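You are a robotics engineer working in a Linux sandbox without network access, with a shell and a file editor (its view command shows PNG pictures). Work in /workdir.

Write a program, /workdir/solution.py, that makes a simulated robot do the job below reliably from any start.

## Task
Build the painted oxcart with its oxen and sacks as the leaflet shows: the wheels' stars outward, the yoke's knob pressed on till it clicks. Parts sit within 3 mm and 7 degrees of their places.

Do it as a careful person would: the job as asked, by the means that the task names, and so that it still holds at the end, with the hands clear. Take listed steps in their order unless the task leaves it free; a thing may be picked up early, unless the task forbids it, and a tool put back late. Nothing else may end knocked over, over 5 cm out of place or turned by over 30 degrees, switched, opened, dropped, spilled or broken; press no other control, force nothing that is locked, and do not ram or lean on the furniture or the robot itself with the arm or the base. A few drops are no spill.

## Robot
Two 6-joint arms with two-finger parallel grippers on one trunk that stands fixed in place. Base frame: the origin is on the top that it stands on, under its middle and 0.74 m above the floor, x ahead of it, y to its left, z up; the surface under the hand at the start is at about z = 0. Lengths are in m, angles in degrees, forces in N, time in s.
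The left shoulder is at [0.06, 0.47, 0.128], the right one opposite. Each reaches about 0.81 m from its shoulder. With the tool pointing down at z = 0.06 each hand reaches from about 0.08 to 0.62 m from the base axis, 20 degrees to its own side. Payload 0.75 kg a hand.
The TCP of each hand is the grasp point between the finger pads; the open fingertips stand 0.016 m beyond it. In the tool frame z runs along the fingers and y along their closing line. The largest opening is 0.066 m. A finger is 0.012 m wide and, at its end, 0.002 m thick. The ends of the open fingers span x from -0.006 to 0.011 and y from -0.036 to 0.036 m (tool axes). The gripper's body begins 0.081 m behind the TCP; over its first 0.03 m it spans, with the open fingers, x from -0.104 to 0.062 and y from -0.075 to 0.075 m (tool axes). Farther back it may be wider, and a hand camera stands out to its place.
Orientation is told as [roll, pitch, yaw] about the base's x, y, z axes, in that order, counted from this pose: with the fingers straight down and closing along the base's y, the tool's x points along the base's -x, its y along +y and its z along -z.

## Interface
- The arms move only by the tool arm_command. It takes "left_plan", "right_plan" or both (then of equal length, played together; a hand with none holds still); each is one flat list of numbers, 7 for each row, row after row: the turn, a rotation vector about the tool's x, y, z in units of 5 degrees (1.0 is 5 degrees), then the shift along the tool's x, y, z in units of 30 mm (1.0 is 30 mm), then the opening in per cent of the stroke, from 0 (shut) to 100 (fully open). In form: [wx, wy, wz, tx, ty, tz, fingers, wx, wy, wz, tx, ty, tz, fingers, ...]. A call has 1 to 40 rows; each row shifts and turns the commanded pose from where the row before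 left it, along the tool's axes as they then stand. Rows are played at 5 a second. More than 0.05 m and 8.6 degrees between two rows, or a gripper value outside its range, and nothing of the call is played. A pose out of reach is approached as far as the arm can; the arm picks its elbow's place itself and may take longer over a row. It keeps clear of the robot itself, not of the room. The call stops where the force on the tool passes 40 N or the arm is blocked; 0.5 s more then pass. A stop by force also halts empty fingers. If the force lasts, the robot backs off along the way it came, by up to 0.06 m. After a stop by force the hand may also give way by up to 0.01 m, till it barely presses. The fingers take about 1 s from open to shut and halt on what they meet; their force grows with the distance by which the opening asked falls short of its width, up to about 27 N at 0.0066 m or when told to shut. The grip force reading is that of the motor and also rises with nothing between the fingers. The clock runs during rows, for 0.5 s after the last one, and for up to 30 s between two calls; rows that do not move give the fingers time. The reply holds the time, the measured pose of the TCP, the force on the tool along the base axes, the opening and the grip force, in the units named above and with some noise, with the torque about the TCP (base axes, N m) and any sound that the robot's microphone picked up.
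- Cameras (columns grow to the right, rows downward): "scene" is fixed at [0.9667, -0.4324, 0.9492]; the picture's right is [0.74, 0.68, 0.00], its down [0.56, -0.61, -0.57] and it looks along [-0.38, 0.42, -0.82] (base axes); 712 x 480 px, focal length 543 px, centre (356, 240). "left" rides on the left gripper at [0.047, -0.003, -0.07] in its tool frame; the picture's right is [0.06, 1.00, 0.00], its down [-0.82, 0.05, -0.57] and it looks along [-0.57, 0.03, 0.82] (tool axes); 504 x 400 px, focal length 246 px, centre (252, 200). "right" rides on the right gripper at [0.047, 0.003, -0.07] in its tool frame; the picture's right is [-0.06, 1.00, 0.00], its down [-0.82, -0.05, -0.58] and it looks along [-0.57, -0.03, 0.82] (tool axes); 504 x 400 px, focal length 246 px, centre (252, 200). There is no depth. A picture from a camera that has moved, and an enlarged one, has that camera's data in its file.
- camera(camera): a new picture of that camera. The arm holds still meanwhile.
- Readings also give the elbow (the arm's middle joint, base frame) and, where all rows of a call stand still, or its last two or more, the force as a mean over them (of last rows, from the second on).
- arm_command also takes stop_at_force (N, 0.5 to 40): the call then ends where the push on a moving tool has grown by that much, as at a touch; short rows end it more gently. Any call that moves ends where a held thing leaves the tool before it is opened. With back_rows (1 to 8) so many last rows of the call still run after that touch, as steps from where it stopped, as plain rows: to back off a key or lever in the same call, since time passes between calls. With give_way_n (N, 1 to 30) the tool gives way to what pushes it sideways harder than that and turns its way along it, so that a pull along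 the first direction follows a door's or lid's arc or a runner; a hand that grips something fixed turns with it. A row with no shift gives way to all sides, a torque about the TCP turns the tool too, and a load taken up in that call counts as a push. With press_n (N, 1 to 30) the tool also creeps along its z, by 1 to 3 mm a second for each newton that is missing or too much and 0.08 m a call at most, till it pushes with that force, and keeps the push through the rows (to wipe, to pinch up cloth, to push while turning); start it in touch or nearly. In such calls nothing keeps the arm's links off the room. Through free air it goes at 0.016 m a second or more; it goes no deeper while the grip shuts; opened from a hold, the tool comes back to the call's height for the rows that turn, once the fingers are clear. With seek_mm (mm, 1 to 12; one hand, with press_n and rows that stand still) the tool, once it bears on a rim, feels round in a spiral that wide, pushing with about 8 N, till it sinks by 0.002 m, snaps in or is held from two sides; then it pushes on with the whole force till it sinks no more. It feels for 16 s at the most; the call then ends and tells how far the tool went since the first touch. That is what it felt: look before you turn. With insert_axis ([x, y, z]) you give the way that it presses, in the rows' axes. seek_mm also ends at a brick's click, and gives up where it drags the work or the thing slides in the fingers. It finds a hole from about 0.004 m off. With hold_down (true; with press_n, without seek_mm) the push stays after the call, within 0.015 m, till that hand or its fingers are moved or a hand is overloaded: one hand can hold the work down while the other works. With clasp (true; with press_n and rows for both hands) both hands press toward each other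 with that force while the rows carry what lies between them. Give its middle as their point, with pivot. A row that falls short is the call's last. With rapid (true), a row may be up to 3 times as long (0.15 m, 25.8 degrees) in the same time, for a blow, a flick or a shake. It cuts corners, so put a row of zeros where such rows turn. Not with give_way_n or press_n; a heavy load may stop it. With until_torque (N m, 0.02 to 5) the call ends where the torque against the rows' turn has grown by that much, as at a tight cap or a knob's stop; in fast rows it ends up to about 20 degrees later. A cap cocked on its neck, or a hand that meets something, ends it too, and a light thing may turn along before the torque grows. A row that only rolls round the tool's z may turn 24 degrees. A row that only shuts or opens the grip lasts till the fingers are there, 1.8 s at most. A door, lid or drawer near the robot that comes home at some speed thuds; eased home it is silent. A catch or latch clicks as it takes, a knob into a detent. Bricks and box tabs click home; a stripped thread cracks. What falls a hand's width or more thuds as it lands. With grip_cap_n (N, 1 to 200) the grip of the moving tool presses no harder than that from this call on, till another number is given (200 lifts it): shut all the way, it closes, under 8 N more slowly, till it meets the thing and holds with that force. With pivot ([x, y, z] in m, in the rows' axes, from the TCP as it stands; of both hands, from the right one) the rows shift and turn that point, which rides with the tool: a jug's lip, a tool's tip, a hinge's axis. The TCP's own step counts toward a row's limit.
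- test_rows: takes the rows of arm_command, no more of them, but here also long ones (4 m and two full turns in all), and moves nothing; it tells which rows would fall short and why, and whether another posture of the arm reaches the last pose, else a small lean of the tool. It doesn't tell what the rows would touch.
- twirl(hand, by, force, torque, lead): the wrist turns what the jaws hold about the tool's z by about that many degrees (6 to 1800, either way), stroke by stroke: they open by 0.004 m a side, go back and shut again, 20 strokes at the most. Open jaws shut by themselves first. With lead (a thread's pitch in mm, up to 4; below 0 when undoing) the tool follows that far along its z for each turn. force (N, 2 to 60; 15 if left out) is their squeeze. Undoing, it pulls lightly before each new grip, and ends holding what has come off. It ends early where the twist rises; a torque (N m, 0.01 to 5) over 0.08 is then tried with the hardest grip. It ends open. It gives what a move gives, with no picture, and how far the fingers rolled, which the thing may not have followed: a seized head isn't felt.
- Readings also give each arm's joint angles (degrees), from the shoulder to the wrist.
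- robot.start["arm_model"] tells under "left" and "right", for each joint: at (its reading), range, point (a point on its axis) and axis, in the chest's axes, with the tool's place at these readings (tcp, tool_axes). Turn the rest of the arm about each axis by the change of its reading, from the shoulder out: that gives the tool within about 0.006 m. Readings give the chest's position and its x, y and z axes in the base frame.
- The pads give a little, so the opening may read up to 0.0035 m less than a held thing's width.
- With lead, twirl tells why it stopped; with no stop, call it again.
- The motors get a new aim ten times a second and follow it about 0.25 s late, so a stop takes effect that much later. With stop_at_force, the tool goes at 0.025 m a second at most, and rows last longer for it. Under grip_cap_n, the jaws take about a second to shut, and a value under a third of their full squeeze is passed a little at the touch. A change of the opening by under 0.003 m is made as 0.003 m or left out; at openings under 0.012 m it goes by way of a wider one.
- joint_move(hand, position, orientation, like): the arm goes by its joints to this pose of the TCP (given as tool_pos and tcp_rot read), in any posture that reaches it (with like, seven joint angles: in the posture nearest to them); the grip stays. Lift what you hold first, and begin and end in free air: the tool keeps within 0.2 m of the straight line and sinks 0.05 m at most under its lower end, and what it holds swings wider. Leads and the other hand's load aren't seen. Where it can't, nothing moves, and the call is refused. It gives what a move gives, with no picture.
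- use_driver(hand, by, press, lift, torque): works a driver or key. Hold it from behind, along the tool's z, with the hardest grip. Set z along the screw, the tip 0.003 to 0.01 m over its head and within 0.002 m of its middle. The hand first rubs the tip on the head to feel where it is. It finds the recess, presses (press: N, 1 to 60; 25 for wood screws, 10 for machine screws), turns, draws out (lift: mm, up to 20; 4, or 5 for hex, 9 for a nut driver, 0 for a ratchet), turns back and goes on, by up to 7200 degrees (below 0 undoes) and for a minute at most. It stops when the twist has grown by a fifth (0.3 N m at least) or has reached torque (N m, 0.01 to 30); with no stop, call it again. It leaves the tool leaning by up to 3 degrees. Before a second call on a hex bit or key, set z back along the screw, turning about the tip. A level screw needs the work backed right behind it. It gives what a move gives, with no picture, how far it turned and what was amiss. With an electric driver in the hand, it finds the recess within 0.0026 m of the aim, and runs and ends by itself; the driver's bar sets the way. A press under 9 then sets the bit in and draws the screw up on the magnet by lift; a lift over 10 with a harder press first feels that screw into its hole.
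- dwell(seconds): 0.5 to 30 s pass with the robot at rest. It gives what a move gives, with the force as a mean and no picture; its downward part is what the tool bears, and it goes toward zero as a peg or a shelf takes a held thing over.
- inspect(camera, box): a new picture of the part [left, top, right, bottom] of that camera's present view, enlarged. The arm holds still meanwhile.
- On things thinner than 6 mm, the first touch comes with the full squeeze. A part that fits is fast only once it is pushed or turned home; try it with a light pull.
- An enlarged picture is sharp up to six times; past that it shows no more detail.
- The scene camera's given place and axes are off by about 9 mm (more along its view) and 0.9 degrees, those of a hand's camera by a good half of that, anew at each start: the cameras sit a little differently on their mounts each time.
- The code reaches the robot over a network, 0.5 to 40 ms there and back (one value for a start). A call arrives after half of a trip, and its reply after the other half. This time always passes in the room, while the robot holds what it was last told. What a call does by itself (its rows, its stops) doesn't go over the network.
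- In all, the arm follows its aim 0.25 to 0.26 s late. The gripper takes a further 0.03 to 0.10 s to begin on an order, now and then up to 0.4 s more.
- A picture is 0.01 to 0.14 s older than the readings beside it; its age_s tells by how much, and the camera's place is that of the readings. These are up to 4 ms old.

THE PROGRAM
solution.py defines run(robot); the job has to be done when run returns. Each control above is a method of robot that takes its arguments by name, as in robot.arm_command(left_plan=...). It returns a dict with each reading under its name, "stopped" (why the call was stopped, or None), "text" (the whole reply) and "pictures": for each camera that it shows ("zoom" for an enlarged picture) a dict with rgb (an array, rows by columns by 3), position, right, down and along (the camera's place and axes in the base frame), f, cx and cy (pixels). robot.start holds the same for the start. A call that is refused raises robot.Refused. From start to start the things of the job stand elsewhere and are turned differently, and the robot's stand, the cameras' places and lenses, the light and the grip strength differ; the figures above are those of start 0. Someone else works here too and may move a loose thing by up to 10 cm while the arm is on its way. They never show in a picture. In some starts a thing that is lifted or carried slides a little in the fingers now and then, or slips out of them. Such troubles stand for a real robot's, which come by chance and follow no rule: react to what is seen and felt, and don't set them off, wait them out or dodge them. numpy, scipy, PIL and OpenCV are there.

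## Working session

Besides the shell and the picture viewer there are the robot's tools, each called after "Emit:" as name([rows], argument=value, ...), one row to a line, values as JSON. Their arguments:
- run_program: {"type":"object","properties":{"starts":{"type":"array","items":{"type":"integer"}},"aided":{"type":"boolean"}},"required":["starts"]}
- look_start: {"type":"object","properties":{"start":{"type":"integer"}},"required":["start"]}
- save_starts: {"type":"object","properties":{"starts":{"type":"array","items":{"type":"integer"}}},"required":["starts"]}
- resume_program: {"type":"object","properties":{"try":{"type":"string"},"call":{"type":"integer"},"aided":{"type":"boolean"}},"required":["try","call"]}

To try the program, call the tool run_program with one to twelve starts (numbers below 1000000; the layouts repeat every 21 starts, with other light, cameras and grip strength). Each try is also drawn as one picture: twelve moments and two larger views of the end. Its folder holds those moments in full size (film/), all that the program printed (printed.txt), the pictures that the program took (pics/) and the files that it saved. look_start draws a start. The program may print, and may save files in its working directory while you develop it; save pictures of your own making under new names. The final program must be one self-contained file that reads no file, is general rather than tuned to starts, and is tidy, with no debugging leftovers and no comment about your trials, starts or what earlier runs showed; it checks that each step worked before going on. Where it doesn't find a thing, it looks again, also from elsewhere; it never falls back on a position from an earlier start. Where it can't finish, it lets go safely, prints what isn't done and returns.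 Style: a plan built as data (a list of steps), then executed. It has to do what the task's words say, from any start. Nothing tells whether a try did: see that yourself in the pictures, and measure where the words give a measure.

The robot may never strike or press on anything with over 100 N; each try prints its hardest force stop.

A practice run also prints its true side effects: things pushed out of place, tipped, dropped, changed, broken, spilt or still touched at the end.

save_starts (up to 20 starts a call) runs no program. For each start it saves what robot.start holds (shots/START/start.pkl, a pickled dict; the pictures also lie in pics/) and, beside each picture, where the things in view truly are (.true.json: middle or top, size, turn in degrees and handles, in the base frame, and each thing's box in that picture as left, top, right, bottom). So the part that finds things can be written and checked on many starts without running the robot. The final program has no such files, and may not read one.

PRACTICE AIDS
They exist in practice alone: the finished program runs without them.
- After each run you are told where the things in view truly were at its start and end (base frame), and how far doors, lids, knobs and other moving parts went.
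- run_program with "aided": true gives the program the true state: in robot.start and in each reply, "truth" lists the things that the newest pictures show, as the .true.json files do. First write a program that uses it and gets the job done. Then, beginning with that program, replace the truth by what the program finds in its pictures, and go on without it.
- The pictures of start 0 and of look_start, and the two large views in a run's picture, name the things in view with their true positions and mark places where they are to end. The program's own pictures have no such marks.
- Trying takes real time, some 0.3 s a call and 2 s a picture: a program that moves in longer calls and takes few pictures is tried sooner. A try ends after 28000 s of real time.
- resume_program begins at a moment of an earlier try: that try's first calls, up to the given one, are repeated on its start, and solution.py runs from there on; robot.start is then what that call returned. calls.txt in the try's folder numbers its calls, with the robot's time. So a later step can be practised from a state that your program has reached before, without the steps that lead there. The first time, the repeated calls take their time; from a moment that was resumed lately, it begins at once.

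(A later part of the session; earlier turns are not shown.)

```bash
# Places on the bed (mm) to push it sideways at, each with the point of its centre line that it then turns about.
PUSH_POINTS = (((-142, 88, 10), 170), ((140, 88, 10), -170), ((70, 88, 10), -330), ((0, 88, 10), -3000))


def cheapest(moves):
    return min([Move(np.inf), *moves], key=lambda move: move.cost)


def few_best(found, count):
    return sorted(found, key=lambda number: found[number].cost)[:count]


def well_apart(a, b):
    """Whether two hands could work at these tool poses without meeting."""
    gaps = norm(carry_all(a, PINCH - np.outer((0, 0.09, 0.2), EZ)) - carry_all(b, PINCH - np.outer((0, 0.09, 0.2), EZ)))
    return (gaps > (0.018, 0.115, 0.22)).all(-1)


class Planner:
    """Works out which arm takes which part by which grip, and how to change grip where no one grip will do."""

    def __init__(self, shop):
        self.shop, self.arms = shop, list(shop.arms.values())

    def lead_of(self, step):
        return self.shop.bed.pose[:3, :3] @ step.way * -(step.depth + step.lead)

    def options(self, part, grips, places, gap, lead, askew=()):
        """For each arm, its stances for the part at these places."""
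        tools, widths, costs = grips
        bodies, openings = self.shop.around(part) + [Body(part.kind, places[0])], np.minimum(widths + 2 * gap, STROKE)
        return {arm: {n: stance._replace(cost=stance.cost + costs[n])
                      for n, stance in stances(arm, places, tools, openings, lead, bodies, askew).items()}
                for arm in self.arms}

    def picks(self, part, place):
        gap, askew = PICK_GAP, [(turn, 0) for turn in (-10, 10, -20, 20) if part.kind in (*OXEN, "yoke")]
        if part.kind == "wheel" and place[2, 2] < -0.7:
            gap, askew = 1.5 * PICK_GAP, [(0, s * lean) for s in BOTH for lean in (15, 22, 30)]
        return self.options(part, grips_for(part.kind), twins(part.kind, place), gap, LIFT * EZ, askew)

    def puts(self, part, grips, step):
        places = landings(part.kind, self.shop.bed.pose @ step.place)
        return self.options(part, grips, places, STROKE if part.kind in OXEN else RELEASE_GAP, self.lead_of(step))

    def beginnings(self, part):
        """The grips that a part can be taken by, with their stances; of a held part, the one that it is in."""
        for arm in self.arms:
            if arm.held is part:
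                grips = inv(part.local)[None], np.array([arm.width + MM]), np.zeros(1)
                return grips, {arm: {0: Stance(0, None, 0, None)}}
        return grips_for(part.kind), self.picks(part, part.pose)

    @staticmethod
    def paired(part, grips, picks, puts, step):
        return cheapest(Move(picks[arm][n].cost + puts[arm][n].cost - grips[2][n], arm, part, grips[0][n], grips[1][n],
                             picks[arm][n], puts[arm][n], step) for arm in picks for n in picks[arm].keys() & puts[arm].keys())

    def free_places(self, part, keep_clear):
        """Poses in which the part would rest firmly, well away from everything else."""
        spots = np.array(list(itertools.product(np.arange(0.3, 0.6, 0.03), np.arange(-0.45, 0.5, 0.025), [0.03])))
        others, places = self.shop.around(part) + keep_clear, []
        for rest, turn in rest_rotations(part.kind, 20):
            if rest != (1 if part.kind in ("linchpin", "stake", "side", "gate") else 0):
                continue
            bottom = (part.shape.points @ turn[2]).min()
            foot = np.unique((part.shape.skin(6 * MM) @ turn.T / 0.01 * [1, 1, 0]).round(), axis=0)
            foot = np.unique((foot[:, None] + box(-1, 1, -1, 1, 0, 0)).reshape(-1, 3), axis=0) * 0.01 + spots[:, None]
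            levels = floor_height(foot, self.shop.floors)
            foot[..., 2] = levels + 3 * MM
            room = clearance(np.array([foot + EZ * z for z in (0, 0.02, 0.045, 0.07)]), others, 2 * MM).min((0, 2))
            places += [pose((*spot[:2], level.max() - bottom), turn)
                       for spot, level, free in zip(spots, levels, room) if free > MM and np.ptp(level) < MM]
        return np.array(places).reshape(-1, 4, 4)

    def by_way_of_table(self, part, grips, picks, puts=None):
        """The move to a free place from which the part can be taken on to one of the puts, or just out of the way."""
        bed = self.shop.bed.pose
        places = self.free_places(part, [] if puts else [Body("work space", bed)])
        turns = twins(part.kind, pose(), 12)

        def least(tools, options):
            return np.min([np.full(len(places), np.inf)] + [
                strain(arm, places[:, None] @ (turns @ tools[n])).min(1) + found[n].cost
                for arm, found in options.items() for n in few_best(found, 30)], 0)

        bounds, best = least(grips[0], picks) + (least(grips_for(part.kind)[0], puts) if puts else 0), Move(np.inf)
        for k in np.argsort(bounds)[:150:3]:
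            if bounds[k] + 1 >= best.cost:
                break
            stop = Step("a free place", part.kind, inv(bed) @ places[k], -EZ, 0, 25 * MM)
            move = self.paired(part, grips, picks, self.puts(part, grips, stop), stop)
            if move.arm and puts:
                onward = self.paired(part, grips_for(part.kind), self.picks(part, places[k]), puts, None)
                move = move._replace(cost=move.cost + onward.cost)
            best = cheapest([best, move])
        return best._replace(cost=best.cost + DETOUR)

    def by_way_of_other_hand(self, part, grips, picks, puts):
        """The move that passes the part to the other hand, which sets it in or passes it back in a better grip."""
        (tools, widths, costs), turns = grips_for(part.kind), twins(part.kind, pose(), 8)
        meetings = np.array([pose((0.44, 0, 0.28), turn) for turn in Rotation.random(600, random_state=0).as_matrix()])
        aloft, moves = pose(EZ), []
        for giver in [arm for arm in picks if picks[arm]]:
            taker, onward = self.shop.other(giver), np.full(len(tools), np.inf)
            for n in few_best(puts[giver], 20):
                beside = well_apart(turns[:, None] @ tools[n], tools).any(0) & (widths == widths[n])
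                onward[beside] = np.minimum(onward, puts[giver][n].cost + costs + HANDOVER + 2)[beside]
            for n, stance in puts[taker].items():
                onward[n] = min(onward[n], stance.cost)
            numbers = np.repeat(np.flatnonzero(np.isfinite(onward)), len(turns))
            seconds = np.tile(turns, (len(numbers) // len(turns), 1, 1)) @ tools[numbers]
            openings = np.minimum(widths[numbers] + 2 * PICK_GAP, STROKE)
            for n in few_best(picks[giver], 12)[::2]:
                grip, width = grips[0][n], grips[1][n]
                opening = min(width + 2 * RELEASE_GAP, STROKE)
                hand = [Body(kind, aloft @ grip @ pose(EY * side * opening / 2)) for kind, side in GRIPPER]
                rows = np.flatnonzero(well_apart(grip, seconds))
                rows = rows[np.argsort(onward[numbers[rows]], kind="stable")[:1200]]
                room = np.min([room_for(aloft @ seconds[rows] @ pose(-EZ * back), openings[rows], hand, 3)
                               for back in (0, 0.025)], 0)
                rows, room = rows[room > 3 * MM][:300], room[room > 3 * MM][:300]
                if not len(rows):
                    continue
                totals = (strain(giver, meetings @ grip)[:, None] + strain(taker, meetings[:, None] @ seconds[rows])
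                          + onward[numbers[rows]] + (np.maximum(10 * MM - room, 0) / (4 * MM)) ** 2)
                for m in np.argsort(totals.min(1))[:30]:
                    k = rows[totals[m].argmin()]
                    both = meetings[m] @ np.array([grip, seconds[k]])
                    if room_for(both, STROKE, self.shop.around(part), 4, 0.04).min() > 0.025:
                        give, take = (Stance(0, tool, wide, -tool[:3, 2]) for tool, wide in zip(both, (opening, openings[k])))
                        moves.append(Move(picks[giver][n].cost + totals[m].min() + HANDOVER, giver, part, grip, width,
                                          picks[giver][n], give, None, Move(0, taker, part, seconds[k], widths[numbers[k]], take)))
                        break
        return cheapest(moves)

    def in_the_way(self, step):
        """A part of another kind that is in a hand or lies where the step's part has to pass."""
        goal, lead = self.shop.bed.pose @ step.place, self.lead_of(step)
        sweep = [Body(step.kind, shifted(goal, lead * share + EZ)) for share in np.linspace(0, 1, 6)]
        held = [arm.held for arm in self.arms if arm.held]
        lying = [part for part in self.shop.loose_parts()
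                 if clearance(carry(part.pose, part.shape.skin(5 * MM)) + EZ, sweep, 6 * MM).min() < 5 * MM]
        return next((part for part in held or lying if part.kind != step.kind), None)

    def set_aside(self, part):
        grips, picks = self.beginnings(part)
        move = self.by_way_of_table(part, grips, picks)
        if move.arm:
            return move
        places = self.free_places(part, [Body("work space", self.shop.bed.pose)])
        puts = self.options(part, grips_for(part.kind), places[::1 + len(places) // 30], RELEASE_GAP, LIFT * EZ)
        return self.by_way_of_other_hand(part, grips, picks, puts)

    def next_move(self, step):
        if self.in_the_way(step):
            return self.set_aside(self.in_the_way(step))
        parts = [arm.held for arm in self.arms if arm.held] or self.shop.loose_parts()
        choices = [(part, *self.beginnings(part)) for part in parts if part.kind == step.kind]
        best = cheapest(self.paired(part, grips, picks, self.puts(part, grips, step), step) for part, grips, picks in choices)
        for detour, price in ((self.by_way_of_table, DETOUR), (self.by_way_of_other_hand, HANDOVER)):
            for part, grips, picks in choices:
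                if best.cost > price + 3:
                    best = cheapest([best, detour(part, grips, picks, self.puts(part, grips_for(part.kind), step))])
        return best

    def next_push(self, step, home):
        """A push that brings the step's place within easy reach and leaves the bed near its home, if one is needed."""
        shop, part, now = self.shop, Body(step.kind), self.shop.bed.pose
        standing_by = [body for body in shop.things if shop.bed not in body.chain()]
        hull = shop.bed.shape.skin(0.012)

        def trouble():
            puts = self.puts(part, grips_for(step.kind), step)
            return min([stance.cost for found in puts.values() for stance in found.values()] + [30])

        best = Push(trouble() - 1.5)
        if best.cost < 3:
            return None
        for (point, pivot), side in itertools.product(PUSH_POINTS, BOTH):
            point, pivot = np.array(point) * [MM, side * MM, MM], pose(EX * pivot * MM)
            tools = pointing_at(point + EY * side * 0.01, TIP, (0, 180))
            for distance in (0.015, 0.03, 0.045, 0.06, 0.08):
                after = now @ pivot @ flat_pose(0, 0, 0, side * distance / (pivot[0, 3] - point[0])) @ inv(pivot)
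                away, turn = gap_between(home, after)
                if away > 0.04 or turn > 22 * DEG or clearance(carry(after, hull[hull[:, 2] > 8 * MM]), standing_by, 0.006).min() < 0.005:
                    break
                by = carry(after, point) - carry(now, point)
                pushes = [Push(0.3 * stance.cost + 20 * distance, arm, stance, by) for arm in self.arms
                          for stance in stances(arm, now[None], tools, np.zeros(len(tools)), by, shop.things).values()]
                if pushes:
                    shop.bed.pose, push = after, cheapest(pushes)
                    best = cheapest([best, push._replace(cost=push.cost + trouble())])
                    shop.bed.pose = now
        return best if best.arm else None
EOF
./py - <<'EOF'
from ed import *
sub('c','''    "link": [''','''    "work space": [("plain", box(-165, 165, -135, 135, 0, 200))],
    "link": [''')
sub('f','PINCH = np.array([4, 0, 12.5]) * MM','PINCH, TIP = np.array([[4, 0, 12.5], [4, 0, 16]]) * MM\nGRIPPER = (("finger -1", -1), ("finger 1", 1), ("palm", 0), ("lens", 0))')
cut('f','''        self.fingers = [Body(f"finger''','''        self.held, self.op''','''        self.links = [Body("link"), Body("link")]
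        self.bodies = [Body(kind, pose(), self.tool) for kind, _ in GRIPPER] + self.links
        self.fingers = self.bodies[:2]
''')
sub('g','''for kind, side in (("finger 1", 1), ("finger -1", -1), ("palm", 0), ("lens", 0)):''','for kind, side in GRIPPER:')
sub('g','''def twins(kind, place):
    count = KINDS[kind].fold or 36''','''def twins(kind, place, count=36):
    """Poses that look the same as the given one; of a round thing, this many."""
    count = KINDS[kind].fold or count''')
cut('g','def stances','    tipping =','''def stances(arm, places, grips, openings, lead, bodies, askew=()):
    """The best stance for each grip on a part at any of these places, as {number of the grip: stance}.

    The part is to be moved by lead from there. Where the shutting jaws can turn the part straight, they may
    stand askew: by pairs of a turn about the vertical and a lean (degrees).
    """
    exact, tools, costs = places[None] @ grips[:, None] @ pose(PINCH), [], []
    for turn, lean in ((0, 0), *askew):
        tool = exact.copy()
        tool[..., :3, :3] = rot(EZ * turn * DEG) @ exact[..., :3, :3] @ rot(EX * lean * DEG)
        tools.append(tool @ pose(-PINCH))
        costs.append(0.7 * strain(arm, tools[-1]) + 0.3 * strain(arm, shift_all(tools[-1], lead)) + (turn ** 2 + lean ** 2) / 250)
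''')
EOF
cat > src/j_work.py <<'EOF'


# ---------------------------------------------------------------- carrying out a move

IN_HAND = spread(3, 3, 3, 2, 2, 2)


def offset_from(shop, step, part):
    """How far the part still has to go along the step's way, how far it is beside that, and its angle."""
    goal, way = shop.bed.pose @ step.place, shop.bed.pose[:3, :3] @ step.way
    left = (goal[:3, 3] - part.pose[:3, 3]) @ way
    return left, norm(part.pose[:3, 3] + way * left - goal[:3, 3]), mismatch(part.kind, goal, part.pose)[1]


def on_its_way(shop, step, part):
    left, aside, angle = offset_from(shop, step, part)
    return left < step.depth + step.lead + 5 * MM and aside < 5 * MM and angle < 15 * DEG


class Handling:
    """One arm at work on one part."""

    def __init__(self, shop, move):
        self.shop, self.move, self.arm, self.part, self.step = shop, move, move.arm, move.part, move.step

    def watch(self, doubt, closely=False):
        """Measure the part together with the tool and the bed."""
        if self.shop.look(self.arm, self.part, doubt, closely).credit(self.part) < 0.3:
            if self.part is not self.arm.held or not self.arm.holds_something():
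                self.shop.lose(self.part)
                raise Trouble(f"the {self.part.kind} isn't where it should be")

    def withdraw(self, by):
        start = self.arm.tool.pose
        for share in (0.2, 0.5, 1):
            self.arm.glide(shifted(start, by * share), 5 * MM)

    def close_on(self):
        """Bring the open jaws round the part, correcting by looks on the way, and shut them."""
        arm, part, pick = self.arm, self.part, self.move.pick
        grip = self.move.grip if part.carrier else inv(part.pose) @ pick.tool
        arm.opening = pick.opening
        self.shop.travel(arm, shifted(part.pose @ grip, pick.way_out * STAND_OFF))
        for share in (0.7, 0.4, 0.15, 0):
            if share in (0.7, 0.15):
                self.watch(FREE, closely=share == 0.7 and part.shape.radius < 0.02)
                distance, angle = gap_between(part.pose @ grip, pick.tool)
                if distance > 0.015 or angle > 15 * DEG:
                    raise Trouble(f"the {part.kind} lies otherwise than it seemed")
            arm.glide(shifted(part.pose @ grip, pick.way_out * STAND_OFF * share), 6 * MM)
            arm.way_out = pick.way_out * STAND_OFF * (1 - share)
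        arm.settle(part.pose @ grip)
        miss = carry(inv(arm.tool.pose) @ part.pose @ grip, PINCH) - PINCH
        arm.grip(0)
        note("grasp miss", miss / MM, "width", arm.width / MM, self.move.width / MM)  # dev
        if not arm.holds_something() or abs(arm.width - self.move.width - 2 * MM) > 10 * MM:
            arm.grip(pick.opening)
            raise Trouble(f"the jaws didn't get hold of the {part.kind}")
        arm.held, part.carrier, part.local = part, arm.tool, shifted(inv(self.move.grip), miss * [1, 0, 1])

    def take(self):
        arm, part = self.arm, self.part
        self.close_on()
        if not (self.step and self.step.depth and on_its_way(self.shop, self.step, part)):
            skin, heights = carry(part.pose, part.shape.skin(4 * MM)), LIFT + np.arange(4) * 0.015
            room = clearance(skin + np.multiply.outer(heights, EZ)[:, None], self.shop.around(part), 5 * MM).min(1)
            self.withdraw(EZ * heights[room.argmax()])
        arm.way_out = None
        self.watch(FREE)
        note("in hand", twist_between(inv(self.move.grip), part.local) / TWIST_UNITS)  # dev

    def hand_over(self):
        arm, put = self.arm, self.move.put
        self.shop.travel(arm, put.tool)
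        arm.settle(put.tool, 3 * MM)
        taking = Handling(self.shop, self.move.receiver)
        taking.close_on()
        arm.held = taking.arm.way_out = None
        arm.grip(put.opening)
        self.withdraw(put.way_out * 1.5 * STAND_OFF)
        self.shop.park(arm)
        taking.watch(FREE, closely=True)


class Fitting(Handling):
    """Sets a held part in its place."""

    def __init__(self, shop, move):
        super().__init__(shop, move)
        self.goal = Frame(inv(shop.bed.pose) @ move.put.tool @ inv(move.grip), shop.bed)

    @property
    def way(self):
        return self.shop.bed.pose[:3, :3] @ self.step.way

    def aim(self, back, aside=0.0):
        """The tool pose that holds the part this far before its place."""
        return shifted(self.goal.pose, aside - self.way * back) @ inv(self.part.local)

    def to_go(self):
        return (self.goal.pose[:3, 3] - self.part.pose[:3, 3]) @ self.way

    def off_line(self):
        return self.part.pose[:3, 3] + self.way * self.to_go() - self.goal.pose[:3, 3]

    def tilt(self):
        return twist_between(self.goal.pose, self.part.pose)[:3]

    def measure(self, closely=True):
        self.watch(IN_HAND, closely)
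        if self.arm.joints(self.aim(0))[1] > LONGEST_SPAN + 6 * MM:
            raise Trouble(f"the {self.part.kind} can't be set in from this grip")

    def feed(self, until, aside=0.0):
        """Go in by steps, small ones where the part meets something, till it is that near or goes no further."""
        stalls, depth = 0, self.step.depth
        while self.to_go() > until + 0.5 * MM and stalls < (3 if self.to_go() > 2.5 * MM else 2):
            left = self.to_go()
            stride = np.clip(min(abs(left - depth), left) / 2, 2 * MM, 12 * MM if left > depth else 8 * MM)
            back = max(left - stride, until - 0.3 * MM) - 1.5 * MM * stalls
            self.arm.glide(self.aim(back, aside), 3 * MM, 0.5 * (back > depth))
            self.arm.way_out = self.way * min(self.to_go() - depth - self.step.lead, 0)
            stalls = stalls + 1 if left - self.to_go() < 0.5 * MM else 0
            note("  feed", self.to_go() / MM, self.off_line() / MM, self.tilt() / DEG)  # dev

    def insert(self):
        """Feed the part in; where it catches, draw it back and try again a little to one side."""
        arm, depth = self.arm, self.step.depth
        across, aside = np.linalg.svd(self.way[None])[2][1:], np.zeros(3)
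        self.feed(depth + 6 * MM)
        self.measure()
        for attempt in range(1, 15):
            for until in [depth - 8 * MM] * int(self.to_go() > depth - 5 * MM > 0.025) + [0]:
                self.feed(until, aside * (self.to_go() > depth))
                self.measure()
                dip = np.cross(self.way, self.tilt())
                caught = self.to_go() + norm(dip) * self.part.shape.radius * (depth > 0.02) > max(depth - 3.5 * MM, 3 * MM)
                if caught:
                    break
            note("try", attempt, self.to_go() / MM, self.off_line() / MM, self.tilt() / DEG, "in hand", twist_between(inv(self.move.grip), self.part.local) / TWIST_UNITS)  # dev
            if not caught and self.is_home(attempt):
                return
            aside = 0.25 * MM * (attempt - 1) ** 0.5 * np.array([np.cos(2.4 * attempt), np.sin(2.4 * attempt)]) @ across
            if self.part.kind in ("side", "gate") and norm(dip) > 1.5 * DEG:
                aside = aside / 2 + 0.9 * MM * unit(dip)
            back = max(self.to_go(), depth * caught) + 5 * MM + norm(dip) * self.part.shape.radius * caught
            arm.glide(shifted(arm.tool.pose, self.way * (self.to_go() - back)), 3 * MM, 0)
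            arm.glide(self.aim(back, aside * caught), 3 * MM, 0.4 * (back > depth))
        raise Trouble(f"the {self.part.kind} doesn't go in")

    def is_home(self, attempt):
        """Whether the part may be let go; one that is well in an upright seat drops the last bit by itself."""
        if not self.step.depth:
            return self.step.name == "a free place" or norm(self.off_line()) < (0.8 + 0.2 * attempt) * MM
        if self.part.kind == "wheel":
            return self.to_go() < (0.7 + 0.2 * attempt) * MM
        return self.to_go() < (1.5 + 1.5 * attempt) * MM

    def press_home(self):
        """Bear down on the knob harder and harder till it clicks."""
        arm = self.arm
        arm.heard = ""
        for force in (5, 10, 15, 20, 25, 29, 33):
            arm.lean(self.way * force, self.part.middle)
            note("! press", force, self.to_go() / MM, self.off_line() / MM, self.tilt() / DEG)  # dev
            if "click" in arm.heard:
                return True
        return False

    def set_in(self):
        """Returns whether the part was seen (and the knob heard) to end in its place."""
        arm, part, step, put = self.arm, self.part, self.step, self.move.put
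        if not on_its_way(self.shop, step, part) or norm(self.tilt()) > 20 * DEG:
            self.shop.travel(arm, self.aim(step.depth + step.lead))
            self.measure(closely=False)
            arm.settle(self.aim(step.depth + step.lead), 2 * MM, 2)
        self.insert()
        clicked = part.kind != "knob" or self.press_home()
        arm.relax()
        part.ride_on(None)
        if part.kind in OXEN + SNUG and step.depth:
            part.pose = nearest_twin(part.kind, self.shop.bed.pose @ step.place, part.pose)
        arm.held, arm.way_out = None, put.way_out * STAND_OFF
        arm.grip(put.opening)
        self.withdraw(arm.way_out)
        arm.way_out = None
        self.watch(IN_HAND, closely=True)
        note("left at", twist_between(nearest_twin(part.kind, step.place, self.goal.local), inv(self.shop.bed.pose) @ part.pose) / TWIST_UNITS)  # dev
        return clicked
EOF
cat > src/k_run.py <<'EOF'


# ---------------------------------------------------------------- working through the plan

class Builder:
    TRIES_A_STEP = 14

    def __init__(self, robot):
        self.shop = Workshop(robot)
        self.planner, self.arms = Planner(self.shop), list(self.shop.arms.values())
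        self.placed, self.clicked, self.home = {}, False, None

    def open_steps(self):
        return [step for step in PLAN if step.name not in self.placed or self.placed[step.name].carrier is not self.shop.bed]

    def sits(self, step, part):
        left, aside, angle = offset_from(self.shop, step, part)
        return abs(left) < 2.6 * MM and aside < (3 if part.kind in SNUG else 2.3) * MM and angle < 6.5 * DEG

    def tick_off(self, step):
        """Count the step as done if a part of its kind sits in its place."""
        for part in self.shop.loose_parts():
            if part.kind == step.kind and self.sits(step, part) and (self.clicked or part.kind != "knob"):
                part.ride_on(self.shop.bed)
                part.local = step.place if part.kind in SNUG else part.local
                self.placed = {name: other for name, other in self.placed.items() if other is not part}
                self.placed[step.name] = part
                return True
        return False

    def push_bed(self, push):
        """Slide the bed sideways with the shut fingertips, following it in the pictures."""
        shop, arm, stance = self.shop, push.arm, push.stance
        note("! push", arm.hand, push.by / MM, carry(inv(shop.bed.pose), stance.tool[:3, 3]) / MM, push.cost)  # dev
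        arm.opening, touch = 0.0, Frame(inv(shop.bed.pose) @ stance.tool, shop.bed)
        shop.travel(arm, shifted(stance.tool, stance.way_out * STAND_OFF))
        shop.look(arm)
        start, way = touch.pose, unit(push.by)
        for share in (0.5, 0.2, 0):
            arm.glide(shifted(start, stance.way_out * STAND_OFF * share))
        arm.way_out, asked, gone = stance.way_out * STAND_OFF - way * 0.01, 0.0, 0.0
        while gone < norm(push.by) + 0.008 and asked < gone + 0.05:
            asked += 0.007
            arm.glide(shifted(start, way * asked), 4 * MM, 0)
            gone = (arm.tool.pose[:3, 3] - start[:3, 3]) @ way
            note("  push", asked / MM, (arm.tool.pose[:3, 3] - start[:3, 3]) / MM)  # dev
        self.back_out(arm)

    def back_out(self, arm):
        by, arm.way_out = arm.way_out, None
        if by is not None:
            arm.relax()
            arm.glide(shifted(arm.tool.pose, by), 5 * MM, 0)

    def recover(self):
        """Get the hands out of the work, and look for what has fallen from them."""
        for arm in self.arms:
            if arm.held and not arm.holds_something():
                self.shop.lose(arm.held)
            self.back_out(arm)
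        if self.shop.lost:
            self.shop.search()

    def advance(self, step):
        """Do the next thing that the step needs."""
        shop, carrying = self.shop, any(arm.held for arm in self.arms)
        if not carrying:
            shop.review()
            if self.open_steps()[0] is not step or self.tick_off(step):
                return
            push = self.planner.next_push(step, self.home)
            if push:
                return self.push_bed(push)
        dump(f"at{DEV['calls']}", shop, self)  # dev
        move = self.planner.next_move(step)
        if move.arm is None:
            raise Trouble(f"there is no way to bring the {step.name} to its place")
        note("STEP", "PUT" if carrying else "GET", step.name, "HAND" if move.receiver else "" if move.step is step else "STOP", move.part.kind * (move.part.kind != step.kind), move.arm.hand[0].upper(), move.cost, "z", move.put.tool[:3, 2], "x", move.put.tool[:3, 0])  # dev
        if not carrying:
            Handling(shop, move).take()
        elif move.receiver:
            Handling(shop, move).hand_over()
        else:
            fitting = Fitting(shop, move)
            self.clicked = fitting.set_in() and move.step is step and step.kind == "knob"
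            if move.step is step and not self.tick_off(step) and shop.view(move.arm, move.part.middle, 0.16):
                fitting.watch(IN_HAND, closely=True)

    def build(self):
        tries, troubled = Counter(), False
        while self.open_steps() and tries[self.open_steps()[0].name] < self.TRIES_A_STEP:
            step = self.open_steps()[0]
            tries[step.name] += 1
            try:
                if troubled:
                    self.recover()
                    self.shop.review()
                troubled = False
                self.advance(step)
            except Trouble as trouble:
                note("TROUBLE", trouble)  # dev
                print(f"{step.name}: {trouble}")
                troubled = True
EOF
./py - <<'EOF'
from ed import *
sub('a','from collections import namedtuple','from collections import Counter, namedtuple')
sub('f','''        self.held, self.opening, self.heard = None, STROKE, ""
''','''        self.held, self.opening, self.heard = None, STROKE, ""
        # While the hand is among the things: the shift that gets it clear.
        self.way_out = None
''')
open('src/f_arm.py','a').write('''
    def holds_something(self):
        return self.opening == 0 and self.width > 2.2 * MM
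''')
EOF
cat > tmp/t3.py <<'EOF'
from L import *
def sim(shop,steps=PLAN):
    P=Planner(shop);o='';home=shop.bed.pose
    for a in P.arms:a.way_out=None
    for s in steps:
        for k in range(9):
            if not any(a.held for a in P.arms):
                p=P.next_push(s,home)
                if p:
                    c=carry(inv(shop.bed.pose)@p.stance.tool,TIP);pt,pv=min(PUSH_POINTS,key=lambda x:abs(x[0][0]-c[0]/MM));pv=pose(EX*pv*MM)
                    shop.bed.pose=shop.bed.pose@pv@flat_pose(0,0,0,np.sign(c[1])*norm(p.by)/(pv[0,3]-pt[0]*MM))@inv(pv);o+=f' PUSH{p.arm.hand[0]}({pt[0]},{p.by[1]/MM:.0f})';continue
            m=P.next_move(s)
            if m.arm is None:
                o+=f' [{s.name}:X{"" if any(b.kind==s.kind and b.carrier is not shop.bed for b in shop.things) else "-"}]';shop.things.append(Body(s.kind,s.place,shop.bed))
                for a in P.arms:
                    if a.held:shop.things.remove(a.held);a.held=None
                break
            if m.receiver and m.arm.held:o+=f' H{m.cost:.0f}';m.arm.held=None;m=m.receiver
            if not m.arm.held:m.arm.held=m.part;m.part.carrier=m.arm.tool;m.part.local=inv(m.grip);c0=m.pick.cost;continue
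            m.arm.held=m.part.carrier=None;m.part.pose=shop.bed.pose@m.step.place
            if m.step is not s or m.cost+c0>4:o+=f" {m.part.kind[:3]}{m.arm.hand[0].upper()}{c0:.0f}+{m.put.cost:.0f}"+('' if m.step is s else '>')
            if m.step is s:m.part.ride_on(shop.bed);break
        else:o+=' LOOP'
    return o
if __name__=='__main__':
  for f in sys.argv[1:]:
    t=time.time();print(f,sim(load(f'tmp/lay{f}.pkl')[0]),round(time.time()-t),flush=True)
EOF
(./py tmp/t3.py 0 1 2 3 4 5 6 7 8 9 & ./py tmp/t3.py 10 11 12 13 14 15 16 17 18 19; wait) 2>&1 | tail -30
```

```text
10  [left linchpin:X] linR5+0> [rear right stake:X] whiR2+1> [black ox:X] PUSHr(70,46) H12 [knob:X] 25
0  whiR7+1> blaL0+0> H12 29
11  sacL1+1> [right side:X] [front gate:X] sacR1+5 PUSHr(-142,15) [white ox:X] [black ox:X] [yoke:X] [knob:X] 23
1  sidR1+3 [right side:X] whiR0+1> [black ox:X] PUSHl(70,-46) H18 H13 knoL0+0> knoR3+1 21
12  linL1+3 sidR3+1 sacR1+1> H9 [white ox:X] H11 [knob:X] 24
2  linL3+1> [right linchpin:X-] [white ox:X-] PUSHl(70,-46) yokR5+1 knoL0+0> knoL2+5 22
3  [left wheel:X] [right linchpin:X] whiR1+0> [black ox:X] PUSHl(140,-45) yokR3+2 [knob:X] 10
4  whiR4+3 blaL1+0> PUSHr(70,45) H9 knoL6+2 13
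13  PUSHl(140,-40) PUSHr(0,15) wheL7+5 [left linchpin:X] linL1+2> linL1+4 PUSHr(140,62) H21 H11 H21 H11 H21 H11 H21 LOOP [rear right stake:X] PUSHl(140,-72) sidR3+4 [right side:X] gatR3+1 [rear gate:X] sacR1+5 H11 sacR0+3> sacR2+2> sacR2+2> sacR2+2> LOOP whiR2+3 blaL6+1> 30
5  [left linchpin:X] [right linchpin:X-] H21 H11 H21 H11 H21 H11 H21 H11 LOOP [rear right stake:X] sidR2+3 PUSHl(-142,-46) H20 H10 sacL1+1> whiR2+3 blaL1+0> 16
14  linR2+2 [right linchpin:X] staR2+4 staL1+1> staL1+1> staL1+1> staL1+1> LOOP staL1+1> sidL2+3 H21 H12 sacL1+2> sacL1+3 blaL0+0> [knob:X] 17
6  whiL1+1> whiR1+3 blaL3+1> PUSHr(70,30) H10 12
15  [left linchpin:X] [white ox:X-] yokR3+6 [knob:X-] 10
7  [right linchpin:X-] whiR5+0> blaL0+1> PUSHl(140,-62) yokR4+2 knoL3+4 11
8  linL1+2> [right linchpin:X-] H22 staL0+3> staL1+4 [rear right stake:X] [right side:X] gatL4+2 sacR0+2> sacR1+1> whiR3+3 [yoke:X-] 16
9  [right linchpin:X-] [white ox:X-] [black ox:X] PUSHr(-142,62) yokR4+5 [knob:X] 20
16  staL1+3 PUSHl(70,-45) whiR1+0> [black ox:X] yokR1+0> yokR5+5 [knob:X] 48
17  whiR1+4 PUSHr(70,30) H10 8
18  [rear left stake:X] [rear right stake:X] sidR1+3 sacL0+2> whiR0+1> blaL1+1> yokR4+2 knoL2+5 15
19  wheR1+4 [right side:X] [white ox:X] blaL1+1> PUSHl(70,-46) yokR4+5 knoL0+0> knoL2+6 26
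```

```bash
cd /workdir && wc -l src/*.py && ls tmp | head -100
```

```text
   173 src/a_geom.py
   171 src/b_shape.py
   169 src/c_parts.py
   177 src/d_see.py
   149 src/e_find.py
   162 src/f_arm.py
   166 src/g_plan.py
   268 src/h_shop.py
   203 src/i_move.py
   189 src/j_work.py
   103 src/k_run.py
    59 src/x_dev.py
  1989 total
C.pkl
G.pkl
TT.pkl
_all.py
a.png
arm.pkl
b.png
ba.py
c1.py
c2.py
c_fit.py
cal.pkl
col.pkl
d1.py
e1.py
e2.py
e3.py
e4.py
e5.py
e6.py
f1.py
f2.py
f3.py
g1.py
g2.py
g3.py
g4.py
g5.py
h1.py
h2.py
k1.py
k2.py
lay0.pkl
lay1.pkl
lay10.pkl
lay11.pkl
lay12.pkl
lay13.pkl
lay14.pkl
lay15.pkl
lay16.pkl
lay17.pkl
lay18.pkl
lay19.pkl
lay2.pkl
lay3.pkl
lay4.pkl
lay5.pkl
lay6.pkl
lay7.pkl
lay8.pkl
lay9.pkl
m.py
m1.png
m2.png
par.json
pshapes.py
r1.py
r2.py
r3.py
shapefit.py
sheet0.png
sheet1.png
sheet2.png
sheet3.png
sheet4.png
st0.pkl
st18.pkl
st3.pkl
sv_004_start0.pkl
sv_004_start18.pkl
sv_004_start3.pkl
sv_006_start12.pkl
sv_006_start14.pkl
sv_006_start17.pkl
sv_006_start9.pkl
sv_009_start21.pkl
t1.py
t2.py
t3.py
t4.py
t5.py
t6.py
t7.py
t8.py
```

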